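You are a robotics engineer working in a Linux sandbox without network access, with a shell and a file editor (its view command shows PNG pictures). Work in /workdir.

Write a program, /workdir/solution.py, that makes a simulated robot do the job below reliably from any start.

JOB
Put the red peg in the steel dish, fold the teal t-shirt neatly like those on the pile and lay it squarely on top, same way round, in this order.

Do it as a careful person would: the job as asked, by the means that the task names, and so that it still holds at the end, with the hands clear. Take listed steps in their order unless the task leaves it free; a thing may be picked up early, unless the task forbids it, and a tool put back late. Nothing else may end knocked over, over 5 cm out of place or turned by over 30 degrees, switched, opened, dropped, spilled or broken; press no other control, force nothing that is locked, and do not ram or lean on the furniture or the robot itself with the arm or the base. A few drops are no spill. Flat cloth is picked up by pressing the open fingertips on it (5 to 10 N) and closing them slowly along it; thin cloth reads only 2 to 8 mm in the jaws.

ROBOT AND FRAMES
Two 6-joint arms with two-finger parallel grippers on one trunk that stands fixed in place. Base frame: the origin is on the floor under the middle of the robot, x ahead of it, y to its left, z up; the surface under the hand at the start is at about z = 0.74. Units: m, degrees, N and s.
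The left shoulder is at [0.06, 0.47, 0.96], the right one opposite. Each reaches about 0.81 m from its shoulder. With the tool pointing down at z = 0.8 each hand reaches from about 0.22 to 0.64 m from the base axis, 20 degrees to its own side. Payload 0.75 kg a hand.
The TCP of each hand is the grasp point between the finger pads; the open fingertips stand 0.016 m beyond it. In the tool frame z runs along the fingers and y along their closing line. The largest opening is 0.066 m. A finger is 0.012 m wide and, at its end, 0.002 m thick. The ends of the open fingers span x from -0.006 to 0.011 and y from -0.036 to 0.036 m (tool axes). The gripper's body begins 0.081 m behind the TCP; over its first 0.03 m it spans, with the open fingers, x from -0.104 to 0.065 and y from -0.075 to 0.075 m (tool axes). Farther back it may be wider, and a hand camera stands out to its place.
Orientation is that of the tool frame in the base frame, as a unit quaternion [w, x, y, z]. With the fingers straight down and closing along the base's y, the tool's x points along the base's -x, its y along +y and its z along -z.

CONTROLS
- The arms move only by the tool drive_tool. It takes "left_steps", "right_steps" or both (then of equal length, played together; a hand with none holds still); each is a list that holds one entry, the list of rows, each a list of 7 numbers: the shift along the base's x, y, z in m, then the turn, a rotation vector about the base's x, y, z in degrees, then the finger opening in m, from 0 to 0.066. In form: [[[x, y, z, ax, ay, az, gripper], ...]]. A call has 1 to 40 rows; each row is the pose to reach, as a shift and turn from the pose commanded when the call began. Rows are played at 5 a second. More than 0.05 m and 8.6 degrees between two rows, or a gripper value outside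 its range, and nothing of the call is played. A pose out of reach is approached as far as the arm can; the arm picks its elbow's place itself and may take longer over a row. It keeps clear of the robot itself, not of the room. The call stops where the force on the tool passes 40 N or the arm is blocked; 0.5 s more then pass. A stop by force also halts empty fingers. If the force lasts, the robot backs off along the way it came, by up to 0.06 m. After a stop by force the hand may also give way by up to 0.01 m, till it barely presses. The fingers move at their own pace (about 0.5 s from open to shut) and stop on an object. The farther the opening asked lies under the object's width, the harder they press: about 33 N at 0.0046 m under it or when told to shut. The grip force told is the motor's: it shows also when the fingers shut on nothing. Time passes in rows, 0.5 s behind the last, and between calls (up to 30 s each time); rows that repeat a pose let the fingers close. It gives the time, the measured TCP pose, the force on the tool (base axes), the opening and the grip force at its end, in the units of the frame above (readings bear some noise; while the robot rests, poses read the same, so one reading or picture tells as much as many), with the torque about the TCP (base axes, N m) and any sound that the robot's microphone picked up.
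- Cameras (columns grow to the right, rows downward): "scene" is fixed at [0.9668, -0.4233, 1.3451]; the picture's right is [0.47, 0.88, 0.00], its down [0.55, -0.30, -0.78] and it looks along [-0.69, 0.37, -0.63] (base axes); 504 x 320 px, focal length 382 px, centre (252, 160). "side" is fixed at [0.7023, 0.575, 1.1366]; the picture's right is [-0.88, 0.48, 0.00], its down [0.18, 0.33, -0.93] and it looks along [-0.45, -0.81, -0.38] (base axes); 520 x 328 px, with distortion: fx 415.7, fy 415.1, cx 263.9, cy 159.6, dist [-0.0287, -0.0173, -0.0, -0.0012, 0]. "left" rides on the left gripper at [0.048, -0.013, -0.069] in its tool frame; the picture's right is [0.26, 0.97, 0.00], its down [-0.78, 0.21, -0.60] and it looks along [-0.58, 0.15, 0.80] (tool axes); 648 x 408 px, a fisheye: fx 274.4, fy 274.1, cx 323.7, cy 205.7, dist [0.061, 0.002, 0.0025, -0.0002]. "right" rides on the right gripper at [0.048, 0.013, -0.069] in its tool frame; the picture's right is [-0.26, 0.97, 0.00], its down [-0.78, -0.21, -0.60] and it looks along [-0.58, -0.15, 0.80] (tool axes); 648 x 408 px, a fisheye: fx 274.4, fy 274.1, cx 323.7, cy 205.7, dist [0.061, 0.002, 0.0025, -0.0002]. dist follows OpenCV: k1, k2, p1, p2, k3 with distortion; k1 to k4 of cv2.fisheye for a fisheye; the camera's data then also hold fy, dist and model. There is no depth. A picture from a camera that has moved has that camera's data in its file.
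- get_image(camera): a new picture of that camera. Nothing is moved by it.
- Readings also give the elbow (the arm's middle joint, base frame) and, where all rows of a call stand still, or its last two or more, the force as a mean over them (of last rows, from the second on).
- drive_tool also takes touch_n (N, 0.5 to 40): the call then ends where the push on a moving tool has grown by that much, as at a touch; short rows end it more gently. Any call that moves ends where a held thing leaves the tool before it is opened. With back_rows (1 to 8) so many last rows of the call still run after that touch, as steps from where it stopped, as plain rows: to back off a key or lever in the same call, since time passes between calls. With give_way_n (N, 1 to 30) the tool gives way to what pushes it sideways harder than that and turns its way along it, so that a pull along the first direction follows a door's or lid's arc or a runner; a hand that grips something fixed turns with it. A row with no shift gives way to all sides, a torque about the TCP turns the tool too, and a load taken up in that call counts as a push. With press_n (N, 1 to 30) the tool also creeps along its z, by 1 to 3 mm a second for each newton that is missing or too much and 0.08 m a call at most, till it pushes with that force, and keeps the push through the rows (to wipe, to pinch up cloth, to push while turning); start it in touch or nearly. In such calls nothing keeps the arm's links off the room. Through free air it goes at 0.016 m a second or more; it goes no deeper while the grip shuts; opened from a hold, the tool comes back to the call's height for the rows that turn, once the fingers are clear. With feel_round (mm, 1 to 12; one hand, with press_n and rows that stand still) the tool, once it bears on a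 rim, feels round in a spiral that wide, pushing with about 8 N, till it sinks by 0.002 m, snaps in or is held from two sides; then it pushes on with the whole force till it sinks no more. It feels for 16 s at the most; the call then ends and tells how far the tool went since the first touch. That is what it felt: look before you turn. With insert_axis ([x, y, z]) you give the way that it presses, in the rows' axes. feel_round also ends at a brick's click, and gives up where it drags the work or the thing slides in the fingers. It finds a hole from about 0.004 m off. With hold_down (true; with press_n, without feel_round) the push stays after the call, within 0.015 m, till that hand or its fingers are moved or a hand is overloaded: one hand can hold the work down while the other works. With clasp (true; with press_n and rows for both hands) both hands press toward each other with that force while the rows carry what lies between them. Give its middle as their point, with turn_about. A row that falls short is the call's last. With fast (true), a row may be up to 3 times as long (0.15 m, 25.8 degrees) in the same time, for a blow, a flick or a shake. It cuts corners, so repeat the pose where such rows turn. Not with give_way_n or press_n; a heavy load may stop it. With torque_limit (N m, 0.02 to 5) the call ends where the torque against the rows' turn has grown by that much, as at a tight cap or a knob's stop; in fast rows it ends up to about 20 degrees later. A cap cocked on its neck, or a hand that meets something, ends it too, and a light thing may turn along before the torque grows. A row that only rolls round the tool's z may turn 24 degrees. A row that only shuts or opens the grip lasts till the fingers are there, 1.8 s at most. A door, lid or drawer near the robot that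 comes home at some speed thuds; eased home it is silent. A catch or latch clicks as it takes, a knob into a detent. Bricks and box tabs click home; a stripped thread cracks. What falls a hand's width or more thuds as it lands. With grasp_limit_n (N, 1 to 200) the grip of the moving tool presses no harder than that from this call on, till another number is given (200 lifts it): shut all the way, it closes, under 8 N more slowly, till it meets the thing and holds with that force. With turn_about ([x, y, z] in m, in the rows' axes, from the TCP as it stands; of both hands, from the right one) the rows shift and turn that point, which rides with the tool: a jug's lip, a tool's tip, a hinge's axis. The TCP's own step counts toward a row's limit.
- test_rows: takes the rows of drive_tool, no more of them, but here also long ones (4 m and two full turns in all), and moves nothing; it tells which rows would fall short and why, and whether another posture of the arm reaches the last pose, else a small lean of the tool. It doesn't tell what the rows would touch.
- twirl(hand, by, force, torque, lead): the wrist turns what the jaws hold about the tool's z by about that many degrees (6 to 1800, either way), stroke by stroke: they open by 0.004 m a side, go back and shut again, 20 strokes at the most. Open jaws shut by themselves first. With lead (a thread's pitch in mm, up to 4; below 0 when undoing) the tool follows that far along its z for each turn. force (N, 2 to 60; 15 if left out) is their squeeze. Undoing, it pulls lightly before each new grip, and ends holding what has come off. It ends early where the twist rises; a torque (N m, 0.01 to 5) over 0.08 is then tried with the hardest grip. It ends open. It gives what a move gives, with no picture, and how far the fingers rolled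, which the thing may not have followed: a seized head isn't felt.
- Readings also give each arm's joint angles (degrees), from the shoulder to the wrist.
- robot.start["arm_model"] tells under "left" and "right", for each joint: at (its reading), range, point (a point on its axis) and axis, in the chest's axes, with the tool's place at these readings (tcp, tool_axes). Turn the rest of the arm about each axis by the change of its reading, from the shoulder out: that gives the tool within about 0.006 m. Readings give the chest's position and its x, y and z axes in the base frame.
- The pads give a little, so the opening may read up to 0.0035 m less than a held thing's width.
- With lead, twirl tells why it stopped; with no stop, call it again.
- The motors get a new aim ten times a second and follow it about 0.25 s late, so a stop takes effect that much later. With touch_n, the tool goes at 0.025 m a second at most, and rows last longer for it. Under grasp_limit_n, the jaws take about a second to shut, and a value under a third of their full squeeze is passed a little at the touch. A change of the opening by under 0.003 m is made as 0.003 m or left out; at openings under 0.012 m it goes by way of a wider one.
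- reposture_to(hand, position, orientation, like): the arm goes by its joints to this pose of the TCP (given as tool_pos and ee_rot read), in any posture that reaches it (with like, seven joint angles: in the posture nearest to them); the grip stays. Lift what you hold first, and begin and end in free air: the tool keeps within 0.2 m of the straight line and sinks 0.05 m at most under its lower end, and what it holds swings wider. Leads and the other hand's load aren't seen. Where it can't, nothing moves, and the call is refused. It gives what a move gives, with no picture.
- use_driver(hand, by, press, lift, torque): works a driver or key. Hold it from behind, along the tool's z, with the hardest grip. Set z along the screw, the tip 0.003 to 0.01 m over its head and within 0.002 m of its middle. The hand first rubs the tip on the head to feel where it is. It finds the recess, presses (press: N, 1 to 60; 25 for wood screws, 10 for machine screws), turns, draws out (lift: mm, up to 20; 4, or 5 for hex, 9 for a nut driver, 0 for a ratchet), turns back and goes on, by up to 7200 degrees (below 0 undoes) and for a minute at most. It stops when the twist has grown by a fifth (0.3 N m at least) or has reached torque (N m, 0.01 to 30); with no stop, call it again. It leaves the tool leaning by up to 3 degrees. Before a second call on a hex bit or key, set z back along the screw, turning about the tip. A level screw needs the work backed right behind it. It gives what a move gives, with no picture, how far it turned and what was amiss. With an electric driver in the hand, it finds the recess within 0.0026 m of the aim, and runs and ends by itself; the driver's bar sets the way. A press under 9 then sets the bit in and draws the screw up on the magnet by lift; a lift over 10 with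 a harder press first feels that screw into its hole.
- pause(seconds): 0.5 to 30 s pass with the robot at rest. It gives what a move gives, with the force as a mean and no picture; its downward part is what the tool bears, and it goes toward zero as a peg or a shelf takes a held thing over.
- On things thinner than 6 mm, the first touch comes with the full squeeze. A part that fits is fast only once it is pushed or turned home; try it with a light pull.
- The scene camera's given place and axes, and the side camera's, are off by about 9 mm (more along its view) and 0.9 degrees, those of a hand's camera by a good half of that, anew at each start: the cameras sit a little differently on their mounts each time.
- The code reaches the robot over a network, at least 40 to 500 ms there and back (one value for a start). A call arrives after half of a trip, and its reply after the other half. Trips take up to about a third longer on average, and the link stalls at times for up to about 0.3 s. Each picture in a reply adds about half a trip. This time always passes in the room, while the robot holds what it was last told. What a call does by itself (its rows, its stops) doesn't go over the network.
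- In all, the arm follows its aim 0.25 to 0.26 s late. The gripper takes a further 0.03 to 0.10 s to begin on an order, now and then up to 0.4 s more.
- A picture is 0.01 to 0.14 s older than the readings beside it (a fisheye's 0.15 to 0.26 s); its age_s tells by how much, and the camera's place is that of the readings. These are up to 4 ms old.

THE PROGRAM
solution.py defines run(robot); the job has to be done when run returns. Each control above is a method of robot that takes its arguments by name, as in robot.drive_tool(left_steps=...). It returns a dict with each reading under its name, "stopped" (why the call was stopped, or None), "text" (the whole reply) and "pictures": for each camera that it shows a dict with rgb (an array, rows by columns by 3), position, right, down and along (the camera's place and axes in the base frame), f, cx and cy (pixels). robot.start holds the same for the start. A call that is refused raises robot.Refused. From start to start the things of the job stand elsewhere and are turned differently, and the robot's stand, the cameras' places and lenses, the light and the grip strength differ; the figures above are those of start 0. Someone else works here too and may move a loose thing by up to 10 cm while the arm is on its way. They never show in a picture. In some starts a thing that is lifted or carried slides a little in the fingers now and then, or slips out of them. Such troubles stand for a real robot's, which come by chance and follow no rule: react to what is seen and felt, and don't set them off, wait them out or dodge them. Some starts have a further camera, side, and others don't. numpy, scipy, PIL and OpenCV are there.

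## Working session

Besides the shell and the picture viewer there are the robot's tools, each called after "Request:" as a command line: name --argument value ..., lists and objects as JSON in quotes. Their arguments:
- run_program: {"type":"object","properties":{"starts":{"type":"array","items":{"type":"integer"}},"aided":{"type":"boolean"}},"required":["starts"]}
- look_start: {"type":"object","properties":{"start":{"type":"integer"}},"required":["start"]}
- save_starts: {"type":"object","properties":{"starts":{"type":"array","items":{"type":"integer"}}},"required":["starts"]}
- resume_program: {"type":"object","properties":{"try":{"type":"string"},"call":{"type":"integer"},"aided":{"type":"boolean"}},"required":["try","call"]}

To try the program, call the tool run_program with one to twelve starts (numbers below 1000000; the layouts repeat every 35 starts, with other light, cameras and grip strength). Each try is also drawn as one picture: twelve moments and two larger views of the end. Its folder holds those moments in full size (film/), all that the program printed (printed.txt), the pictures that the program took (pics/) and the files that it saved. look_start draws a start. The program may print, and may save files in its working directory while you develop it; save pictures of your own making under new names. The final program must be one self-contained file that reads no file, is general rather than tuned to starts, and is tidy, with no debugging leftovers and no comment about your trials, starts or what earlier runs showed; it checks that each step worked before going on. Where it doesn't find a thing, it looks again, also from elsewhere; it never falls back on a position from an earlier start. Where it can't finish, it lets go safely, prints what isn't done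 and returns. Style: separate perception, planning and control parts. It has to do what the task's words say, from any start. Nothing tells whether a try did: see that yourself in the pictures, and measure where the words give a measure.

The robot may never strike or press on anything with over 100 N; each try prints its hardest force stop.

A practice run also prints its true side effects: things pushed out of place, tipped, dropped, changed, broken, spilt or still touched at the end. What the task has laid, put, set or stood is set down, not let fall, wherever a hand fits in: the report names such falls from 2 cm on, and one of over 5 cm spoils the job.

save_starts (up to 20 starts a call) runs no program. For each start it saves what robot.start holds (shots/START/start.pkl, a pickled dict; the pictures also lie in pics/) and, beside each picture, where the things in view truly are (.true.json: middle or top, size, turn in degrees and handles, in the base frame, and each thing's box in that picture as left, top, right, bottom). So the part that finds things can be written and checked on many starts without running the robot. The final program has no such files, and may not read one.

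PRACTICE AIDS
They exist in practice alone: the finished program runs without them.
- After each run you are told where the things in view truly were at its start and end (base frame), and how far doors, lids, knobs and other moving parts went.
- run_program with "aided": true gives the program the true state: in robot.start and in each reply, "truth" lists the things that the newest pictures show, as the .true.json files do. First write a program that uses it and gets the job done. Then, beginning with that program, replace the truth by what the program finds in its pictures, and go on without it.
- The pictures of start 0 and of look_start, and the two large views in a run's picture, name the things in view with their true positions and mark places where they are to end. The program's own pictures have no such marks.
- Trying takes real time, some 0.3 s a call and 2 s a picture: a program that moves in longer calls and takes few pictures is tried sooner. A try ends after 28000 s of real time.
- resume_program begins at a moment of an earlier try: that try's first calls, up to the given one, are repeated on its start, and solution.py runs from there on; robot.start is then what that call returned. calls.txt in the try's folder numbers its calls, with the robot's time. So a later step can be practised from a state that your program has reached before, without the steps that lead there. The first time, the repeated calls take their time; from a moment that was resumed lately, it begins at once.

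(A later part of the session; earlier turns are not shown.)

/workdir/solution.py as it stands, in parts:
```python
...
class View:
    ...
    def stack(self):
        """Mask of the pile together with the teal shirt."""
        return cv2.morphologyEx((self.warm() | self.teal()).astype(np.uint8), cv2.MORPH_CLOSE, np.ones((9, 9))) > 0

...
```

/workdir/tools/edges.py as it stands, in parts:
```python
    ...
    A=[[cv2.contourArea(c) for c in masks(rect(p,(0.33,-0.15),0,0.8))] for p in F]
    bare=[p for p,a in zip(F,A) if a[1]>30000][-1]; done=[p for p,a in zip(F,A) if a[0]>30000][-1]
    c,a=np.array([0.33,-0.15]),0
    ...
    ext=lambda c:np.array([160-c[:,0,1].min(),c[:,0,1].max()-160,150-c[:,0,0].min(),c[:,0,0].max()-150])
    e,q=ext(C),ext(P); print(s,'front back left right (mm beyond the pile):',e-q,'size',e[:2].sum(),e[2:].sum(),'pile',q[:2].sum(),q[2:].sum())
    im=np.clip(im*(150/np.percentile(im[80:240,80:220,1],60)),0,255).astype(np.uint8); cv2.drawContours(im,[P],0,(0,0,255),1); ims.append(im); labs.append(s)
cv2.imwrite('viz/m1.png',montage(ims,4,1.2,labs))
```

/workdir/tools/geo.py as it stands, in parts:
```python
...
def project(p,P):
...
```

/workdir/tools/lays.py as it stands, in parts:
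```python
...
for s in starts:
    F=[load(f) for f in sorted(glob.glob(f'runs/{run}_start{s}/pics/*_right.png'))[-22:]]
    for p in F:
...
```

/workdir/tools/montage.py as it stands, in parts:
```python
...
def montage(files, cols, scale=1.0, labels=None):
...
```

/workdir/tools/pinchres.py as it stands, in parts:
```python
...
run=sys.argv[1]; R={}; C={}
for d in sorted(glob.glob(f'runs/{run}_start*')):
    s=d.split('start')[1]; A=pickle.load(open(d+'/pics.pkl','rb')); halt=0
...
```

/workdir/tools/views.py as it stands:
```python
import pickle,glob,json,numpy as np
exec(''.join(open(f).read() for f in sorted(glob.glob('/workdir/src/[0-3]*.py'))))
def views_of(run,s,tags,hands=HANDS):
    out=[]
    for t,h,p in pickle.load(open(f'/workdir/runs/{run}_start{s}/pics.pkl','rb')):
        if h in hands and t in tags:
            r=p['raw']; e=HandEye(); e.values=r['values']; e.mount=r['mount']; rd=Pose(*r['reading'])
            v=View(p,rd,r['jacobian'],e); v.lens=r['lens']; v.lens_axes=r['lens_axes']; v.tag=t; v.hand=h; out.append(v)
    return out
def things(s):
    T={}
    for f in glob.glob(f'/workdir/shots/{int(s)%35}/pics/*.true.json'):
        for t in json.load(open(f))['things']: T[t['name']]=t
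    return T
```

```bash
cd /workdir && sed 's/if a\[0\]>30000\]\[-1\]/if a[0]>30000][0]/; s/\[-22:\]/[-30:]/; s#viz/m1.png#viz/m2.png#' tools/edges.py > tools/edges0.py && echo v5 before && python3 tools/edges0.py 033 104,107,108,109,110,113,122,125,128,134,135,136 | sed 's/front back left right (mm beyond the pile)://' && cp viz/m2.png viz/m3.png && S=97,79,71,89,91,92,94,96,98,101,102,103 && echo v4 before && python3 tools/edges0.py 032 $S | sed 's/front back left right (mm beyond the pile)://' && echo v4 after && python3 tools/edges.py 032 $S | sed 's/front back left right (mm beyond the pile)://'; sed -n 588,648p solution.py; sed -n 1058,1131p solution.py;  sed -n 1159,1184p solution.py
```

```text
v5 before
104  [10  4 13  3] size 240 204 pile 226 188
107  [-4 11 10  0] size 233 197 pile 226 187
108  [ 8  7  6 13] size 237 203 pile 222 184
109  [ 14   4  25 -11] size 241 202 pile 223 188
110  [ 0 22 -6  5] size 240 177 pile 218 178
113  [16 11 -8 11] size 252 189 pile 225 186
122  [-4 10  5  5] size 230 196 pile 224 186
125  [12 12 -5 28] size 242 203 pile 218 180
128  [12 11  6  4] size 245 195 pile 222 185
134  [8 7 9 7] size 243 204 pile 228 188
135  [ -5  13 -11  12] size 234 189 pile 226 188
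136  [ 0 10 17  4] size 236 207 pile 226 186
v4 before
97  [ 12  13 -12  14] size 252 186 pile 227 184
79  [13  8  5  4] size 243 193 pile 222 184
71  [ 5 12 -1 18] size 233 198 pile 216 181
89  [0 8 6 5] size 230 197 pile 222 186
91  [ 8  8 -4 15] size 238 195 pile 222 184
92  [ 9  2  3 13] size 235 202 pile 224 186
94  [10 10  0  2] size 248 188 pile 228 186
96  [12  1 -2  6] size 239 188 pile 226 184
98  [18 -4 -5 16] size 240 197 pile 226 186
101  [15  5 14  1] size 239 197 pile 219 182
102  [ 9  6  0 10] size 233 190 pile 218 180
103  [8 9 8 5] size 240 199 pile 223 186
v4 after
97  [13  9  1  3] size 249 188 pile 227 184
79  [13  8  5  4] size 243 193 pile 222 184
71  [ 9 10  9 11] size 235 201 pile 216 181
89  [6 8 6 5] size 236 197 pile 222 186
91  [ 8  8 -4 16] size 238 196 pile 222 184
92  [ 9  2  3 13] size 235 202 pile 224 186
94  [10 10  0  2] size 248 188 pile 228 186
96  [12  1 -2  6] size 239 188 pile 226 184
98  [18 -4 -5 16] size 240 197 pile 226 186
101  [14  5 14  1] size 238 197 pile 219 182
102  [ 9  6  0 10] size 233 190 pile 218 180
103  [8 9 8 5] size 240 199 pile 223 186
class Pile:
    """The pile's top shirt, as a folded garment, the level that it offers and whether the teal one lies on it."""

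    def __init__(self, shirt, top, covered=False):
        self.shirt, self.top, self.covered = shirt, top, covered

    def at(self, middle):
        frame = middle.moved(*-self.shirt.frame.local(self.shirt.middle.origin))
        return Pile(self.shirt.but(frame), self.top, self.covered)


def seams(views, frame, z):
    """How strongly thin dark lines, as of a collar, show in a patch round a frame."""
    points = lifted(Plan(frame, (-0.025, 0.025), (-0.05, 0.05), 0.002).points, z)
    depths = []
    for view in views:
        green, seen = view.sample(view.colour[..., 1], points)
        if seen.all():
            light = cv2.GaussianBlur(np.log(green + 10), (0, 0), 1.0)
            depths.append(np.mean(cv2.morphologyEx(light, cv2.MORPH_BLACKHAT, np.ones((13, 13))) ** 2))
    return np.mean(depths) if depths else np.nan


def find_pile(views, scale, known=None):
    """Find the pile and measure its shirts, or find a known pile again; None if it is not seen."""
    covered = known is not None and known.covered
    masks = [view.stack() if covered else view.warm() for view in views]
    shirt = Garment(None, scale).folded(0.19 * scale, 0.23 * scale) if known is None else known.shirt
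    height = 0.06 if known is None else known.top - TABLE
    plan = Plan()
    angles = range(-180, 180, 4) if known is None else shirt.frame.angle + np.arange(-32, 33, 4)
    guess = plan.best_match(plan.votes(views, masks, TABLE + height - 0.01), shirt.outline, angles)
    middle = (shirt.length - shirt.folded_length / 2, 0)
    if known is None:
        front, back = (seams(views, guess.moved(middle[0] + s, 0), TABLE + height) for s in (0.055, -0.055))
        if not max(front, back) > 2 * min(back, front):
            return None
        guess = guess.moved(0, 0, 0 if front > back else 180, middle)
    borders = []
    for view, mask in zip(views, masks):
        rays = view.border(mask, 600)
        rays = rays[outside_by(guess.local(on_level(*view.cast(rays), TABLE + height / 2)), shirt.outline) < 0.03]
        borders.append(rays[::max(1, len(rays) // 120)])
    if sum(map(len, borders)) < 40:
        return None

    def adopt(x):
        sized = shirt.folded(shirt.width + x[3], shirt.folded_length + x[4])
        return Pile(sized.but(guess.moved(*x[:3], middle)), TABLE + height + x[5], covered)

    def errors(x):
        pile = adopt(x)
        return np.concatenate([misses(view, rays, pile.shirt.frame, pile.shirt.outline, pile.top - TABLE)
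                               for view, rays in zip(views, borders)])

    spreads = [0.03, 0.03, 8] + ([0.01, 0.01, 0.006] if known is None else [0.001] * 3)
    x = fit(errors, spreads, (10, 4))
    quality = np.mean(1 / (1 + (errors(x) / (8 if covered else 3)) ** 2))
    return adopt(x) if quality > 0.4 else None


class Arm:
    """One arm: where it is, where it is aimed, and what must be commanded to get it there."""

    # The joints trail their command by about this much (degrees), as their friction holds them back.
    LAG = np.array([0.25, 1.1, 0.9, 0.7, 0.6, 0.5])
    # A pressing hand stays behind its command by this much (m) times the square of its reach (m).
    GIVE = 0.065
    # A free hand sags by this much (m) times the square of its reach (m).
    SAG = 0.05

    def __init__(self, hand, start):
        self.hand = hand
        self.chain = Chain(start, hand)
        self.eye = HandEye()
        self.read(start)
        self.stay(self.reading.opening)

    def read(self, reply):
        w, x, y, z = reply[self.hand + "_ee_rot"]
        self.reading = Pose(np.array(reply[self.hand + "_tool_pos"], float),
                            Rotation.from_quat([x, y, z, w]).as_matrix(),
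                            float(np.clip(reply[self.hand + "_width"], 0, OPEN)))
        self.joints = np.array(reply[self.hand + "_joint angles"], float)[Chain.JOINTS]
        self.jacobian = self.chain.forward(self.joints)[2]
        self.force = np.array(reply[self.hand + "_wrist_force"], float)

    @property
    def pose(self):
        return nudged(self.reading, self.eye.error(self.jacobian))

    @property
    def tip(self):
        pose = self.pose
        return pose.tcp + pose.axes @ FINGERTIP

    def stay(self, opening):
        """Aim at where the hand is, as the robot does after a stop."""
        self.aim, self.sent, self.lag = self.pose._replace(opening=opening), self.reading, np.zeros(6)
        self.aim_joints, self.aim_jacobian = self.joints, self.jacobian

    def command_for(self, pose):
        """Aim at the next pose; gives the command that makes up for the arm's errors and friction."""
        told = nudged(pose, -self.eye.error(self.aim_jacobian))
        joints = self.chain.inverse(told, self.aim_joints)[0]
        self.lag = np.clip(self.lag + 2 * (joints - self.aim_joints), -self.LAG, self.LAG)
        self.aim, self.aim_joints, self.aim_jacobian = pose, joints, self.chain.forward(joints)[2]
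        return nudged(pose, self.aim_jacobian @ np.radians(self.lag) - self.eye.error(self.aim_jacobian))

    def rows_for(self, poses):
        origin, reach, rows = self.sent, self.aim_jacobian[2, 1], []
        for pose in poses:
            command = self.command_for(pose)
            shift, twist = command.tcp - self.sent.tcp, turn_between(self.sent.axes, command.axes)
            shift *= min(1, 0.047 / (np.linalg.norm(shift) + 1e-9))
            twist *= min(1, 8.4 / (np.linalg.norm(twist) + 1e-9))
            self.sent = nudged(self.sent, np.r_[shift, np.radians(twist)])
            row = raised(self.sent, self.SAG * (self.aim_jacobian[2, 1] ** 2 - reach ** 2))
            opening = np.clip(pose.opening, 0, OPEN)
            rows.append(np.r_[row.tcp - origin.tcp, turn_between(origin.axes, row.axes), opening].tolist())
        return rows

    def learn(self, share):
        """Let later commands make up for a share of what the hand has missed its command by."""
        felt = nudged(self.reading, self.aim_jacobian @ np.radians(self.lag))
        miss = np.r_[felt.tcp - self.sent.tcp, np.radians(turn_between(self.sent.axes, felt.axes))]
        self.sent = nudged(self.sent, share * miss)

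    def note_press(self):
        """Take in that pressing has carried the command on, beyond what the fingers touch."""
        along = self.sent.axes[:, 2]
        depth = self.GIVE * self.jacobian[2, 1] ** 2
        self.sent = self.sent._replace(tcp=self.sent.tcp + along * (depth - (self.sent.tcp - self.reading.tcp) @ along))


        return [self.view(hand) for hand in poses]

    def move(self, paths, step=0.043, twist=8.0, trust=0.6, **options):
        """Move hands together along lists of poses of equal length; tells whether they got through."""
        paths = {hand: [self[hand].aim] + (path if isinstance(path, list) else [path]) for hand, path in paths.items()}
        poses = {hand: [] for hand in paths}
        for legs in zip(*(zip(path, path[1:]) for path in paths.values())):
            count = int(np.ceil(max(1, *(np.linalg.norm(b.tcp - a.tcp) / step for a, b in legs),
                                    *(np.linalg.norm(turn_between(a.axes, b.axes)) / twist for a, b in legs)) - 1e-6))
            for hand, (a, b) in zip(paths, legs):
                poses[hand] += [blend(a, b, (k + 1) / count) for k in range(count)]
        for first in range(0, len(poses[next(iter(poses))]), 40):
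            steps = {hand + "_steps": [self[hand].rows_for(poses[hand][first:first + 40])] for hand in poses}
            self._note(self.robot.drive_tool(**steps, **options))
            halted = bool(self.reply["stopped"]) or "out of reach" in self.reply["text"]
            for hand in poses:
                if halted:
                    self[hand].stay(self[hand].aim.opening)
                elif "press_n" in options:
                    self[hand].note_press()
                else:
                    self[hand].learn(trust)
            if halted:
                return False
        return True
```

View /workdir/viz/m3.png

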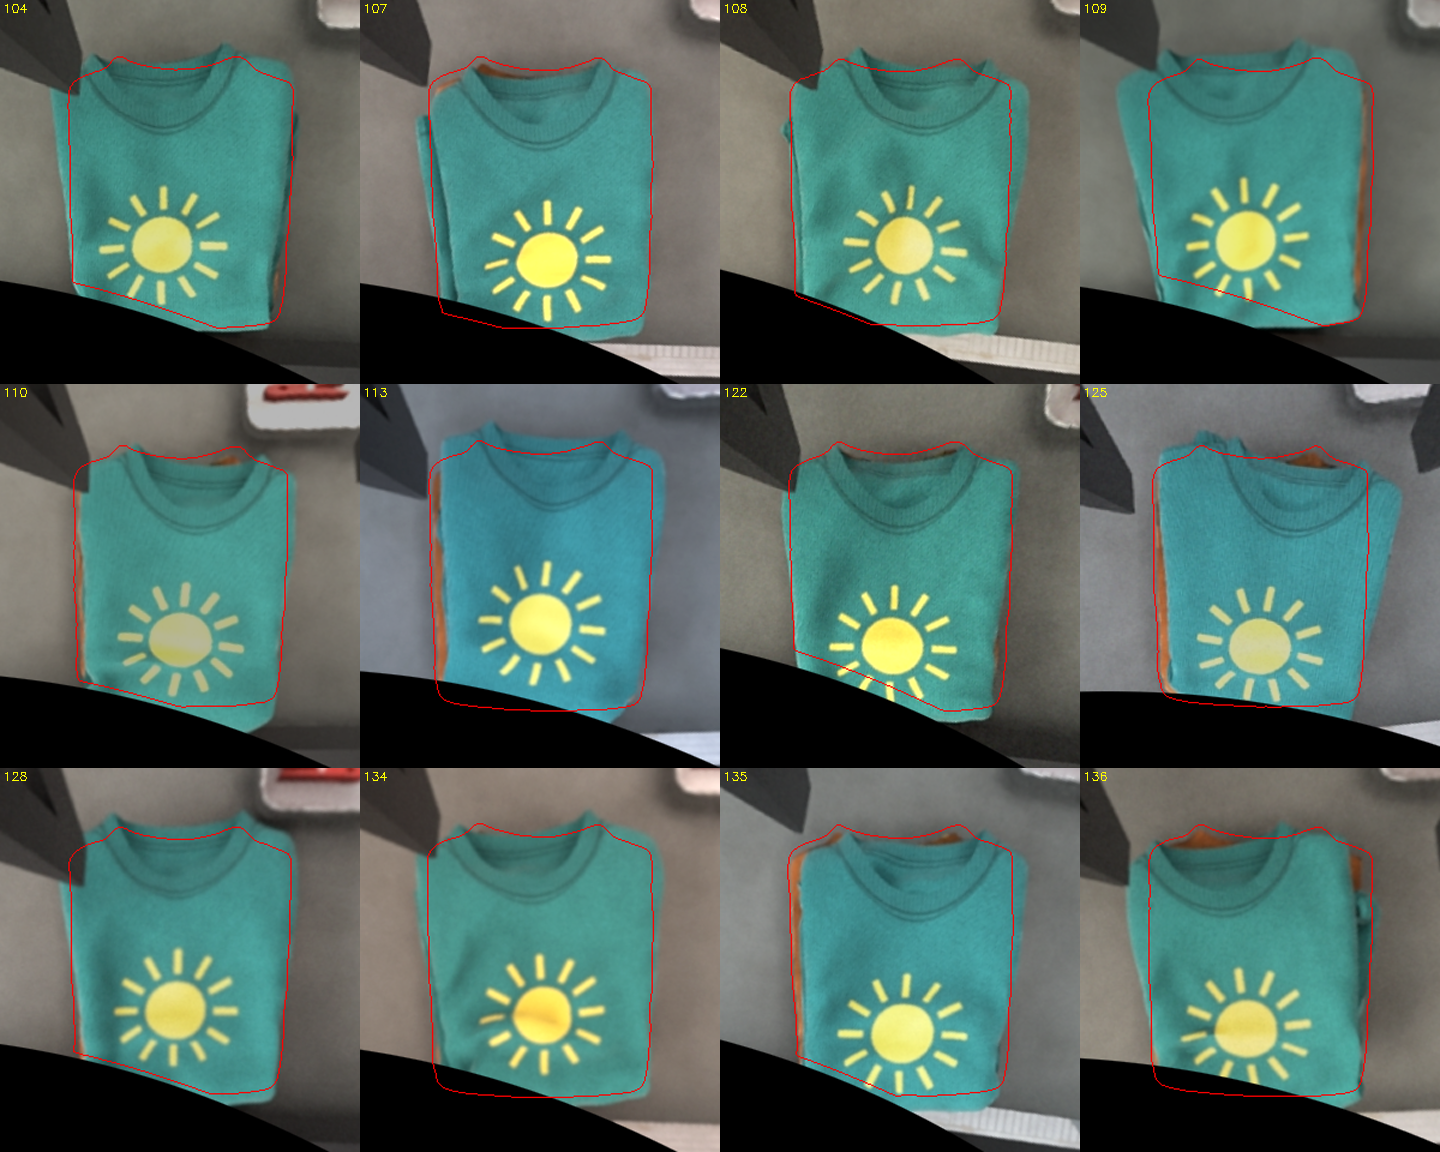

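View /workdir/viz/m1.png

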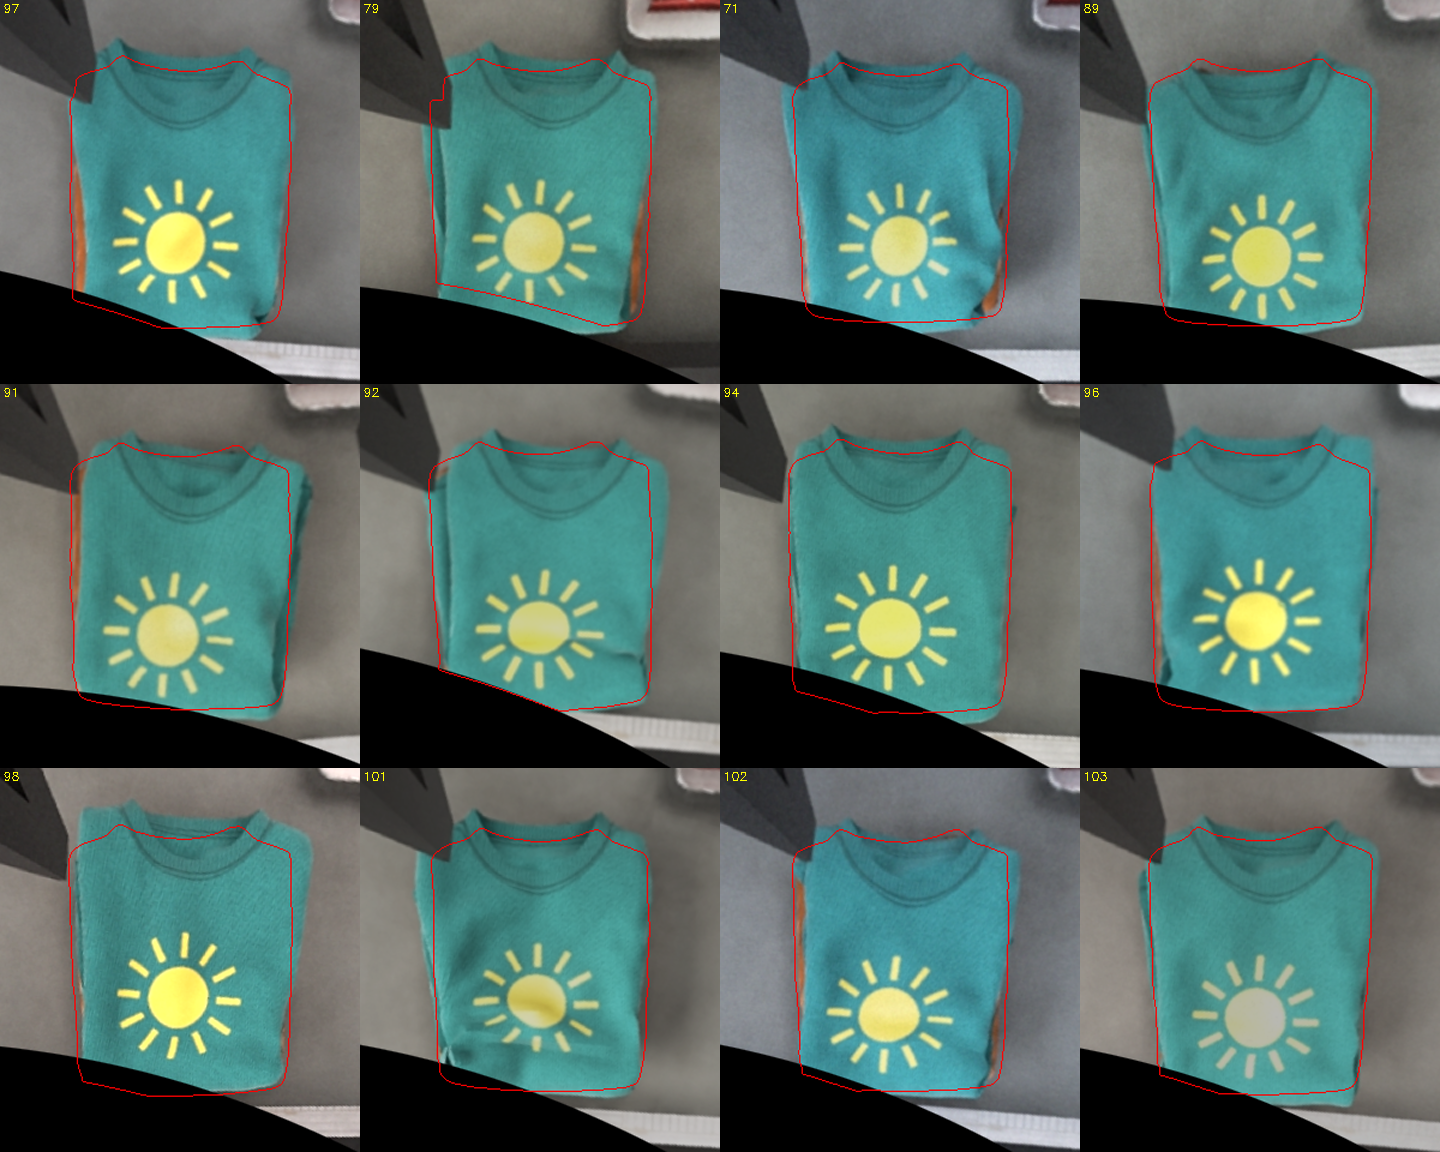

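```bash
cd /workdir && cat tools/collartest2.py; sed -n 200,305p solution.py; sed -n 340,400p solution.py; sed -n 951,985p solution.py; sed -n 1240,1294p solution.py; sed -n 1509,1530p solution.py; cat tools/final.sh
```

```text
import sys,re; sys.path.insert(0,'tools')
from views import *
def log(*a): pass
def shirt_of(l,scale=1.0):
    m=re.match(r'\s*SHIRT \[(.*?)\] (\S+) (\{.*\})',l); return Garment(Frame(np.array(m[1].split(),float),float(m[2])),scale,{k:np.array(v) for k,v in eval(m[3]).items()})
def centred(g):
    a,b=(g.folds['left']+g.folds['right'])/2; h=(g.folds['left']-g.folds['right'])/2
    return g.but(g.frame.moved(0,a,bearing([g.length,b-a])),left=h,right=-h)
rows=[]
for run in sys.argv[1].split(','):
  for s in range(35):
    try: L=open(f'runs/{run}_start{s}/log.txt').read().split('\n')
    except Exception: continue
    if '== half over' not in L: continue
    e=max(i for i,l in enumerate(L) if l=='== half lifted'); o=max(i for i,l in enumerate(L) if l=='== half over')
    found=shirt_of([l for l in L[e:] if 'SHIRT' in l][0]); strip=shirt_of([l for l in L[:e] if 'SHIRT' in l][-1])
    tl=[eval(l[8:]) for l in L[e:o] if l.startswith('  truth')]
    if not tl: continue
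    vl=views_of(run,s,('half lifted',))[-2:]
    mid=lambda g:(g.folds['left'][1]+g.folds['right'][1])/2
    def err(g,t,m=None): return (g.frame.local(np.array(t['neck']))-[0.436,mid(g) if m is None else m])*1e3
    r=[err(found,tl[-1]),err(found,tl[-1],0)]
    c=centred(strip)
    for slack,radius in((0.003,0.11),(0.008,0.11),(0.008,0.13)):
        g,q=max((align(vl,c.but(c.frame.moved(-d,0)),(0.44,0),0.03,slack,radius=radius) for d in 0.29+np.array([-0.03,0,0.03])),key=lambda p:p[1])
        r+=[err(g,tl[-1]),err(g,tl[-1],0)]
    g2=align(vl,g,(0.44,0),0.03,0.003,radius=0.11)[0]; r+=[err(g2,tl[-1]),err(g2,tl[-1],0)]
    rows.append(r); print(run,s,' '.join('(%3d %3d)'%tuple(x) for x in r),round(q,2),np.round([g.folds['left'][1],g.folds['right'][1]],3),round(g.frame.angle,1),flush=True)
rows=np.array(rows); print('mean',rows.mean(0).round(1).tolist()); print('sd',rows.std(0).round(1).tolist())


class View:
    """One picture of a hand's fisheye camera."""

    def __init__(self, picture, reading, jacobian, eye):
        self.rgb = picture["rgb"]
        self.reading, self.jacobian, self.eye = reading, jacobian, eye
        self.focal = np.array([picture["f"], picture.get("fy", picture["f"])])
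        self.centre = np.array([picture["cx"], picture["cy"]])
        self.distortion = np.array(picture["dist"][:4])
        self.lens = (np.array(picture["position"]) - reading.tcp) @ reading.axes
        self.lens_axes = np.array([picture[key] for key in ("right", "down", "along")]) @ reading.axes
        self.colour = cv2.GaussianBlur(self.rgb.astype(np.float32), (0, 0), 0.8)
        self._clear = None

    @property
    def pose(self):
        return nudged(self.reading, self.eye.error(self.jacobian))

    def _bend(self, angle):
        return 1 + sum(k * angle ** (2 * i + 2) for i, k in enumerate(self.distortion))

    def pixels_of_tool(self, points):
        ray = (points - self.lens - self.eye.mount) @ self.lens_axes.T
        radius = np.maximum(np.linalg.norm(ray[..., :2], axis=-1, keepdims=True), 1e-9)
        angle = np.minimum(np.arctan2(radius, ray[..., 2:]), 1.9)
        return ray[..., :2] / radius * angle * self._bend(angle) * self.focal + self.centre

    def pixels(self, points):
        pose = self.pose
        return self.pixels_of_tool((points - pose.tcp) @ pose.axes)

    def tool_rays(self, pixels):
        flat = (pixels - self.centre) / self.focal
        bent = np.maximum(np.linalg.norm(flat, axis=-1, keepdims=True), 1e-9)
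        angle = bent
        for _ in range(6):
            angle = bent / self._bend(angle)
        return np.concatenate([flat / bent * np.sin(angle), np.cos(angle)], -1) @ self.lens_axes

    def cast(self, tool_rays):
        """The lens's place and these rays in the base frame."""
        pose = self.pose
        return pose.tcp + pose.axes @ (self.lens + self.eye.mount), tool_rays @ pose.axes.T

    @property
    def clear(self):
        """Mask of the pixels that show neither the own fingers nor the lens's dark rim."""
        if self._clear is None:
            hidden = np.zeros(self.rgb.shape[:2], np.uint8)
            share = np.linspace(0, 1, 7)[:, None, None, None]
            for hull in FINGER_HULLS:
                for side in (-1, 1):
                    corners = (hull + [0, self.reading.opening / 2, 0]) * [1, side, 1]
                    lines = (corners[:, None] * share + corners * (1 - share)).reshape(-1, 3)
                    cv2.fillConvexPoly(hidden, cv2.convexHull(self.pixels_of_tool(lines).astype(np.int32)), 1)
            rows, columns = np.indices(hidden.shape)
            hidden[np.hypot(columns - self.centre[0], rows - self.centre[1]) > 0.48 * hidden.shape[1]] = 1
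            hidden[[0, -1]] = 1
            self._clear = cv2.dilate(hidden, np.ones((11, 11))) == 0
        return self._clear

    def teal(self):
        red, green, blue = np.moveaxis(self.colour, -1, 0)
        return (np.minimum(green, blue) - red) / (green + 12) > 0.2

    def red(self):
        red, green, blue = np.moveaxis(self.colour, -1, 0)
        return (red - np.maximum(green, blue) > 0.26 * (red + 12)) & (green - blue < 0.3 * (red - blue))

    def warm(self):
        red, _, blue = np.moveaxis(self.colour, -1, 0)
        return red - blue > 0.33 * (red + 12)

    def stack(self):
        """Mask of the pile together with the teal shirt."""
        return cv2.morphologyEx((self.warm() | self.teal()).astype(np.uint8), cv2.MORPH_CLOSE, np.ones((9, 9))) > 0

    def glints(self):
        """How far each pixel is on a thin, bright and colourless line (0 to 1)."""
        light = np.log(self.colour.mean(-1) + 10)
        ridge = cv2.morphologyEx(light, cv2.MORPH_TOPHAT, cv2.getStructuringElement(cv2.MORPH_ELLIPSE, (11, 11)))
        coloured = cv2.dilate((self.warm() | self.teal()).astype(np.uint8), np.ones((7, 7))) > 0
        return np.where(coloured, 0, np.clip(ridge / 0.15 - 0.3, 0, 1))

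    def border(self, mask, count=300):
        """Rays (tool axes) through the border of a mask's large blobs, where nothing hides it."""
        contours = cv2.findContours(mask.astype(np.uint8), cv2.RETR_EXTERNAL, cv2.CHAIN_APPROX_NONE)[0]
        points = np.vstack([c[:, 0] for c in contours if cv2.contourArea(c) > 300] + [np.zeros((0, 2), int)])
        value = self.colour.max(-1)
        robot = (value < 0.45 * np.median(value[self.clear])) & ~mask
        robot = cv2.dilate(cv2.morphologyEx(robot.astype(np.uint8), cv2.MORPH_OPEN, np.ones((7, 7))), np.ones((9, 9)))
        points = points[(self.clear & (robot == 0))[points[:, 1], points[:, 0]]]
        rays = self.tool_rays(points.astype(float))
        rays = rays[self.cast(rays)[1][:, 2] < -0.25]
        return rays[::max(1, len(rays) // count)]

    def sample(self, image, points):
        """An image's values at points of the room, and whether each is in plain sight."""
        pixel = np.round(self.pixels(points)).astype(int)
        column = np.clip(pixel[..., 0], 0, image.shape[1] - 1)
        row = np.clip(pixel[..., 1], 0, image.shape[0] - 1)
        return image[row, column], self.clear[row, column]




class Plan:
    """A grid over the table, on which what several views show is put together."""

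    def __init__(self, frame=Frame((0, 0), 0), s=(0.1, 0.86), t=(-0.7, 0.6), cell=0.004):
        self.frame, self.cell = frame, cell
        self.local = np.stack(np.meshgrid(np.arange(*s, cell), np.arange(*t, cell), indexing="ij"), -1)
        self.points = frame.place(self.local)

    def votes(self, views, masks, z):
        """From 1 where all views show their mask to -1 where none does; 0 where unseen."""
        total, weight = np.zeros((2, *self.points.shape[:2]))
        points = lifted(self.points, z)
        for view, mask in zip(views, masks):
            hit, seen = view.sample(mask, points)
            ray = points - view.cast(np.zeros(3))[0]
            share = seen * (np.abs(ray[..., 2]) / np.linalg.norm(ray, axis=-1)) ** 4
            total += share * (2.0 * hit - 1)
            weight += share
        return (total / (weight + 0.01)).astype(np.float32)

    def disc(self, radius):
        return cv2.getStructuringElement(cv2.MORPH_ELLIPSE, (2 * round(radius / self.cell) + 1,) * 2)

    def stamp(self, polygon, angle, line=0.0):
        """A polygon, or its edge as a line so wide, drawn round the middle of a kernel that sums to 1."""
        half = int((np.linalg.norm(polygon, axis=1).max() + line) / self.cell) + 2
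        kernel = np.zeros((2 * half + 1,) * 2, np.float32)
        corners = Frame((0, 0), angle - self.frame.angle).place(polygon) / self.cell + half
        corners = [np.round(16 * corners[:, ::-1]).astype(np.int32)]
        if line:
            cv2.polylines(kernel, corners, True, 1, round(line / self.cell), shift=4)
        else:
            cv2.fillPoly(kernel, corners, 1, shift=4)
        return kernel / kernel.sum()

    def best(self, scores_at, angles):
        """The frame with the highest score among all cells and angles, and that score."""
        best = (None, -np.inf)
        for angle in angles:
            scores = scores_at(angle)
            cell = np.unravel_index(scores.argmax(), scores.shape)
            if scores[cell] > best[1]:
                best = (Frame(self.points[cell], angle), float(scores[cell]))
        return best

    def best_match(self, votes, polygon, angles):
        """The frame in which a polygon covers the votes best."""
        middle = (polygon.max(0) + polygon.min(0)) / 2
        frame, _ = self.best(lambda angle: mean_under(self.stamp(polygon - middle, angle), votes), angles)
        return frame.moved(*-middle)


def mean_under(kernel, grid):
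    return cv2.filter2D(grid, -1, kernel, borderType=cv2.BORDER_CONSTANT)


def plan_round(spot, reach, cell):
    return Plan(Frame(spot, 0), (-reach, reach), (-reach, reach), cell)

class WaistFold:
    """The lifting of the strip's hem, which draws the collar within reach, and its way over the collar."""

    BITE, SPREAD, HEIGHT, PULL = 0.033, 0.009, 0.29, 0.105

    def __init__(self, shirt, length):
        self.shirt, self.fold = shirt, shirt.length - length
        frame, left, right = shirt.frame, shirt.folds["left"][0] - 0.02, shirt.folds["right"][0] + 0.02
        tilt = -np.interp(left - right, (0.08, 0.144), (28, 13))
        self.approach = {"left": hand_pose(frame(0.03, left), 0.17, frame.angle + 90, tilt),
                         "right": reaching_pose("right", frame(-0.01, -0.18), 0.15, tool_axes(frame.angle - 90, tilt), OPEN)}
        self.pinches = {"left": Pinch((0.0, left - 0.002), 6, 1, self.BITE + 0.007, tilt, 5),
                        "right": Pinch((0.0, right), 0, -1, self.BITE, tilt, 5)}

    def _taut(self, grip):
        return grip.spot + SIDE[grip.hand] * self.SPREAD * self.shirt.frame.across

    def _top(self, grip):
        return self._taut(grip) - self.PULL * self.shirt.frame.along

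    def up(self, grips):
        return {hand: grip.carry(descent(self._top(grip), self._taut(grip), (self.HEIGHT, 0.014), 0.0)[::-1], (grip.lean, 0))
                for hand, grip in grips.items()}

    def over(self, grips, frame):
        """The cloth, now lying in a frame, is let down till it hangs from the fold, then swung over without slack."""
        half = np.linalg.norm(self._taut(grips["left"]) - self._taut(grips["right"])) / 2
        twist, radius, paths = wrap(frame.angle - self.shirt.frame.angle), self.fold - self.BITE, {}
        for hand, grip in grips.items():
            t = SIDE[hand] * half - 0.008
            swing = descent(frame(self.fold - 0.015, t), frame(self.fold + radius - 0.044, t), (radius, 0.028), 0.25)
            points = np.r_[np.linspace(np.r_[self._top(grip), self.HEIGHT], swing[0], 4)[:-1], swing]
            paths[hand] = grip.carry(points, (0, -10), (0, twist + (8 if hand == "left" else 0)))
        return paths

        for hand in HANDS:
            if self[hand].tip[2] < TABLE + 0.15:
                self.move({hand: raised(self[hand].aim, TABLE + 0.16 - self[hand].tip[2])})


# ======================================================================================
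# The job
# ======================================================================================

# Views of the whole table: for each hand a spot, a height, a yaw and a tilt.
SURVEY = ((((0.32, 0.20), 0.27, 0, 0), ((0.30, -0.15), 0.27, 0, 0)),
          (((0.50, 0.22), 0.20, 0, 12), ((0.48, -0.14), 0.20, 20, 15)),
          (((0.50, 0.27), 0.16, -80, 20), ((0.45, -0.10), 0.18, 80, 25)),
          (((0.30, 0.30), 0.17, -60, 10), ((0.31, -0.05), 0.17, 60, 15)))
# Spots and yaws from which the right hand looks over its side of the table.
LOOKOUTS = (((0.33, -0.38), 80), ((0.40, -0.33), 0), ((0.36, -0.46), -20), ((0.36, -0.22), -70),
            ((0.50, -0.36), -80), ((0.45, -0.15), 30))
# Where the shirt is brought for each fold, so that both hands reach its edge and the fold's far side.
FOR_LEFT_FOLD = Frame((0.47, -0.10), 84)
FOR_RIGHT_FOLD = Frame((0.32, -0.11), 90)
FOR_WAIST_FOLD = Frame((0.379, -0.08), 54)
# Where the middles of the folded shirt and of the pile must be for both hands to reach both.
FOR_LIFTING = Frame((0.32, 0.115), 150)
FOR_LAYING = (0.325, -0.155)
# The pats that a side of the shirt on the pile may get: from what flare on, and how much deeper than the first.
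PATS = ((0.011, 0.0), (0.013, 0.007), (0.016, 0.012))


class Job:
    def __init__(self, robot):
        self.rig = Rig(robot)
        self.shirt = self.pile = self.peg = self.dish = None
        self.to_do = {"peg": "put the red peg in the steel dish", "fold": "fold the teal t-shirt",
                      "lay": "lay the t-shirt squarely on the pile"}

    def do(self):
        self.get_bearings()
        self.put_peg_in_dish()
        del self.to_do["peg"]
        self.fold_shirt()
        del self.to_do["fold"]
        self.turn_bundle()
        self.look_at_pile()
        home = self.pile.shirt.middle
        self.to_do["pile"] = "put the pile back in its place"
        try:
            self.fetch_pile()
            self.lay_on_pile()
        finally:
            self.rig.let_go()
            self.return_pile(home)
        self.check_peg()

    # ---- Looking round ----

    def fold_waist(self):
        rig, size = self.rig, (self.pile.shirt.width, self.pile.shirt.folded_length)
        self.shirt = self.shirt.centred()
        self.bring(FOR_WAIST_FOLD, {"left": (0.415, 0.0), "right": (0.04, 0.0)}, {"left": -36, "right": 44}, 0.05)
        shirt = self.shirt = self.shirt.centred()
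        fold = WaistFold(shirt, size[1])
        rig.go(fold.approach)
        grips = self.pinch(fold.pinches, 0.002)
        if not grips:
            return False
        paths = fold.up(grips)
        if not self.lift(part(paths, 0, 5), step=0.03):
            return False
        rig.follow(part(paths, 5), step=0.03, trust=0.9)
        frame = find_drawn([rig.view(hand) for hand in HANDS], shirt, fold.HEIGHT)
        rig.trace(fold.over(grips, frame), 9, step=0.03)
        self.release(frame.along, 0.016)
        rig.go({"left": hand_pose((0.38, 0.22), 0.25, -160), "right": hand_pose((0.42, -0.15), 0.25, -36)})
        self.shirt = Garment(frame, shirt.scale).folded(*size)
        return True

    def turn_bundle(self):
#!/bin/bash
cd /workdir; cat src/[0-4]*.py | grep -v '#DEV' > solution.py
```

```bash
cd /workdir && sed -n 1,20p solution.py && cat > tools/slack.py <<'E'
import sys,glob,json,cv2,numpy as np; sys.path.insert(0,'tools'); sys.path.insert(0,'.')
from geo import project; from montage import montage
from scipy.ndimage import binary_fill_holes
def load(f):
    p=json.load(open(f[:-3]+'json')); p={k:np.array(v) if isinstance(v,list) else v for k,v in p.items()}; p['bgr']=cv2.imread(f); p['n']=f.split('/')[-1][:3]; return p
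def rect(p,c,a,z):
    S,T=np.meshgrid(np.arange(.16,-.16,-.001),np.arange(.15,-.15,-.001),indexing='ij')
    P=np.stack([c[0]+S*np.cos(a)-T*np.sin(a),c[1]+S*np.sin(a)+T*np.cos(a),np.full_like(S,z)],-1)
    uv=project(p,P.reshape(-1,3)); uv=(uv[0] if isinstance(uv,tuple) else uv).reshape(*S.shape,2).astype(np.float32)
    return cv2.remap(p['bgr'],uv[...,0],uv[...,1],cv2.INTER_LINEAR)
def teal(im):
    b,g,r=np.moveaxis(cv2.GaussianBlur(im.astype(np.float32),(0,0),0.8),-1,0); return (np.minimum(g,b)-r)/(g+12)>0.2
def meas(p):
    im=rect(p,(0.33,-0.15),0,0.815); t=teal(im); h=binary_fill_holes(t)&~t; h[:100]=0
    h=cv2.morphologyEx(h.astype(np.uint8),cv2.MORPH_OPEN,np.ones((3,3)))>0
    P=np.argwhere(h)
    if len(P)<500: return im,t.sum(),None
    n,l,st,_=cv2.connectedComponentsWithStats(h.astype(np.uint8)); k=1+st[1:,4].argmax(); D=np.argwhere(l==k)
    return im,t.sum(),(len(P),n-1,round(P.std(0)[0]/P.std(0)[1],2),round(D.std(0)[0]/D.std(0)[1],2))
ims=[];labs=[]
for run in sys.argv[1].split(','):
  for d in sorted(glob.glob(f'runs/{run}_start*')):
    F=[load(f) for f in sorted(glob.glob(d+'/pics/*_right.png'))[-26:]]
    for i,p in enumerate(F):
        if i and p['right'][1]>0.9 and p['position'][2]>1.05 and abs(p['position'][1]+0.15)<0.05:
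            im,a,m=meas(p)
            if a>30000:
                im2,_,m2=meas(F[i-1]); print(d[5:],p['n'],'yaw70',m2,'yaw0',m)
                if not labs or not labs[-1].startswith(d[5:].replace('_start',' ')+' '):
                    ims.append(np.clip(im2*(150/np.percentile(im2[80:240,80:220,1],60)),0,255).astype(np.uint8)[30:310,20:280]); labs.append(d[5:].replace('_start',' ')+f' {m2 and m2[2:]}'.replace('np.float64',''))
cv2.imwrite('viz/m1.png',montage(ims,7,0.85,labs))
E
python3 tools/slack.py 031,032,033 | sed 's/np.float64//g'
```

```text
"""Put the red peg in the steel dish, fold the teal t-shirt and lay it on the pile.

Parts: geometry, perception (pictures to outlines), planning (outlines to hand paths),
control (hand paths to robot calls) and the job itself, which checks each step.
"""
from collections import namedtuple
from contextlib import suppress

import cv2
import numpy as np
from scipy.ndimage import map_coordinates
from scipy.optimize import least_squares
from scipy.spatial.transform import Rotation

HANDS = ("left", "right")
SIDE = {"left": 1, "right": -1}
TABLE = 0.74
OPEN = 0.066


031_start75 254 yaw70 (3818, 12, (1.08), (1.0)) yaw0 (3899, 13, (0.99), (0.99))
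031_start75 263 yaw70 (3864, 13, (0.97), (0.97)) yaw0 (3820, 13, (0.96), (0.97))
031_start76 197 yaw70 (4513, 13, (0.95), (0.97)) yaw0 (4383, 13, (0.95), (0.98))
031_start76 207 yaw70 (4538, 13, (0.99), (1.02)) yaw0 (4423, 13, (0.98), (1.02))
031_start79 212 yaw70 (3850, 11, (0.95), (1.05)) yaw0 (4042, 12, (0.87), (1.04))
031_start79 221 yaw70 (4137, 12, (0.88), (1.04)) yaw0 (4110, 12, (0.88), (1.04))
031_start81 188 yaw70 (3798, 13, (0.97), (0.95)) yaw0 (3800, 13, (0.97), (0.94))
031_start82 196 yaw70 (3707, 13, (0.96), (0.94)) yaw0 (3462, 13, (0.96), (0.94))
031_start82 206 yaw70 (3652, 13, (1.04), (1.06)) yaw0 (3370, 13, (1.06), (1.08))
031_start83 197 yaw70 (4345, 13, (0.96), (1.0)) yaw0 (4312, 13, (0.95), (0.98))
031_start84 188 yaw70 (4457, 13, (0.93), (0.92)) yaw0 (4435, 13, (0.92), (0.91))
031_start84 198 yaw70 (4433, 13, (1.0), (1.05)) yaw0 (4408, 13, (0.99), (1.03))
031_start85 187 yaw70 (4538, 13, (0.98), (1.0)) yaw0 (4489, 13, (0.97), (0.98))
031_start86 188 yaw70 (4099, 13, (0.93), (0.93)) yaw0 (4123, 13, (0.91), (0.91))
031_start86 198 yaw70 (4017, 13, (1.01), (1.07)) yaw0 (4043, 13, (0.99), (1.03))
031_start88 211 yaw70 (4426, 13, (0.95), (0.92)) yaw0 (4405, 13, (0.94), (0.9))
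031_start95 195 yaw70 (3984, 13, (0.94), (0.96)) yaw0 (3928, 13, (0.93), (0.94))
031_start97 188 yaw70 (4321, 13, (0.91), (0.94)) yaw0 (4264, 13, (0.92), (0.94))
031_start97 198 yaw70 (4386, 13, (0.96), (0.99)) yaw0 (4289, 13, (0.97), (1.0))
032_start101 194 yaw70 (3799, 13, (0.88), (0.91)) yaw0 (3688, 13, (0.87), (0.91))
032_start101 206 yaw70 (3797, 13, (0.88), (0.91)) yaw0 (3706, 13, (0.87), (0.9))
032_start102 188 yaw70 (3594, 13, (0.91), (0.9)) yaw0 (3637, 13, (0.91), (0.89))
032_start103 187 yaw70 (4022, 13, (0.97), (1.0)) yaw0 (3998, 13, (0.97), (0.99))
032_start71 195 yaw70 (3294, 13, (0.9), (0.88)) yaw0 (3327, 13, (0.88), (0.86))
032_start71 205 yaw70 (3492, 12, (1.06), (0.84)) yaw0 (3519, 13, (1.04), (1.07))
032_start79 196 yaw70 (4232, 12, (1.06), (0.99)) yaw0 (4377, 13, (0.98), (0.99))
032_start89 197 yaw70 (4083, 12, (0.9), (1.01)) yaw0 (3676, 10, (0.8), (1.04))
032_start89 207 yaw70 (4224, 13, (1.02), (1.03)) yaw0 (4135, 13, (1.02), (1.03))
032_start91 188 yaw70 (4652, 13, (0.99), (1.03)) yaw0 (4605, 13, (0.97), (1.02))
032_start91 199 yaw70 (4654, 13, (0.98), (1.03)) yaw0 (4626, 13, (0.97), (1.02))
032_start91 210 yaw70 (4657, 13, (0.99), (1.03)) yaw0 (4593, 13, (0.96), (1.0))
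032_start91 221 yaw70 (4655, 13, (0.98), (1.03)) yaw0 (4635, 13, (0.97), (1.02))
032_start92 185 yaw70 (4367, 12, (0.92), (0.9)) yaw0 (4278, 12, (0.91), (0.71))
032_start94 186 yaw70 (4531, 13, (0.96), (0.98)) yaw0 (4562, 13, (0.96), (0.95))
032_start96 188 yaw70 (4463, 13, (0.96), (0.96)) yaw0 (4373, 13, (0.98), (0.96))
032_start97 204 yaw70 (4342, 12, (0.94), (1.25)) yaw0 (4303, 13, (0.94), (1.0))
032_start97 214 yaw70 (4412, 13, (0.98), (1.05)) yaw0 (4346, 13, (0.98), (1.05))
032_start98 186 yaw70 (4465, 13, (1.03), (1.0)) yaw0 (4375, 13, (1.03), (1.04))
033_start104 197 yaw70 (4137, 13, (0.94), (0.96)) yaw0 (4180, 13, (0.92), (0.94))
033_start104 212 yaw70 (4297, 13, (1.03), (1.03)) yaw0 (4312, 13, (1.01), (1.02))
033_start104 222 yaw70 (4398, 13, (1.02), (1.02)) yaw0 (4349, 13, (1.01), (1.01))
033_start107 199 yaw70 (4373, 13, (0.96), (0.92)) yaw0 (4316, 13, (0.94), (0.92))
033_start107 214 yaw70 (4558, 13, (1.06), (1.06)) yaw0 (4468, 13, (1.05), (1.06))
033_start108 188 yaw70 (4200, 12, (0.98), (1.17)) yaw0 (4185, 12, (0.97), (1.18))
033_start108 204 yaw70 (4217, 12, (1.07), (1.28)) yaw0 (4203, 11, (1.07), (1.1))
033_start108 214 yaw70 (4233, 13, (1.04), (1.09)) yaw0 (4191, 12, (1.05), (1.25))
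033_start109 198 yaw70 (4398, 13, (1.01), (1.01)) yaw0 (4319, 13, (1.01), (1.01))
033_start109 213 yaw70 (4418, 13, (1.05), (1.04)) yaw0 (4312, 13, (1.06), (1.04))
033_start109 223 yaw70 (4235, 13, (1.07), (1.08)) yaw0 (4164, 13, (1.09), (1.09))
033_start109 235 yaw70 (4233, 13, (1.07), (1.08)) yaw0 (4178, 13, (1.08), (1.08))
033_start109 246 yaw70 (4292, 13, (1.05), (1.07)) yaw0 (4229, 13, (1.07), (1.07))
033_start113 196 yaw70 (4103, 13, (0.98), (1.01)) yaw0 (4065, 13, (0.98), (0.98))
033_start113 211 yaw70 (4085, 13, (1.04), (1.08)) yaw0 (4085, 13, (1.02), (1.04))
033_start122 208 yaw70 (4251, 13, (0.94), (0.94)) yaw0 (3939, 11, (0.81), (0.93))
033_start122 223 yaw70 (4250, 13, (1.06), (1.05)) yaw0 (4162, 13, (1.05), (1.07))
033_start125 194 yaw70 (3630, 13, (0.93), (0.93)) yaw0 (3527, 12, (0.88), (0.91))
033_start125 210 yaw70 (3614, 13, (0.97), (0.97)) yaw0 (3636, 13, (0.97), (0.98))
033_start125 220 yaw70 (3676, 13, (0.99), (1.0)) yaw0 (3695, 13, (0.99), (1.0))
033_start125 231 yaw70 (3699, 13, (1.0), (0.99)) yaw0 (3700, 13, (0.99), (1.0))
033_start125 241 yaw70 (3702, 13, (1.01), (1.01)) yaw0 (3709, 13, (1.0), (1.02))
033_start125 250 yaw70 (3736, 13, (1.01), (1.01)) yaw0 (3681, 13, (1.0), (1.02))
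033_start128 193 yaw70 (4516, 12, (0.95), (1.24)) yaw0 (4462, 12, (0.95), (1.25))
033_start128 208 yaw70 (4512, 12, (1.0), (1.33)) yaw0 (4485, 13, (1.0), (1.01))
033_start134 187 yaw70 (5015, 4, (0.97), (1.0)) yaw0 (4938, 8, (0.95), (1.06))
033_start134 203 yaw70 (5137, 4, (1.04), (1.29)) yaw0 (5033, 8, (1.02), (0.9))
033_start135 189 yaw70 (4262, 13, (0.98), (1.0)) yaw0 (4183, 13, (0.96), (0.99))
033_start135 205 yaw70 (4302, 13, (1.07), (1.09)) yaw0 (4246, 13, (1.04), (1.05))
033_start136 186 yaw70 (4718, 12, (0.95), (0.79)) yaw0 (4221, 10, (0.82), (0.78))
033_start136 202 yaw70 (4729, 12, (1.1), (0.91)) yaw0 (4643, 12, (1.1), (0.93))
033_start136 212 yaw70 (4709, 12, (1.03), (0.97)) yaw0 (4635, 12, (1.04), (1.0))
```

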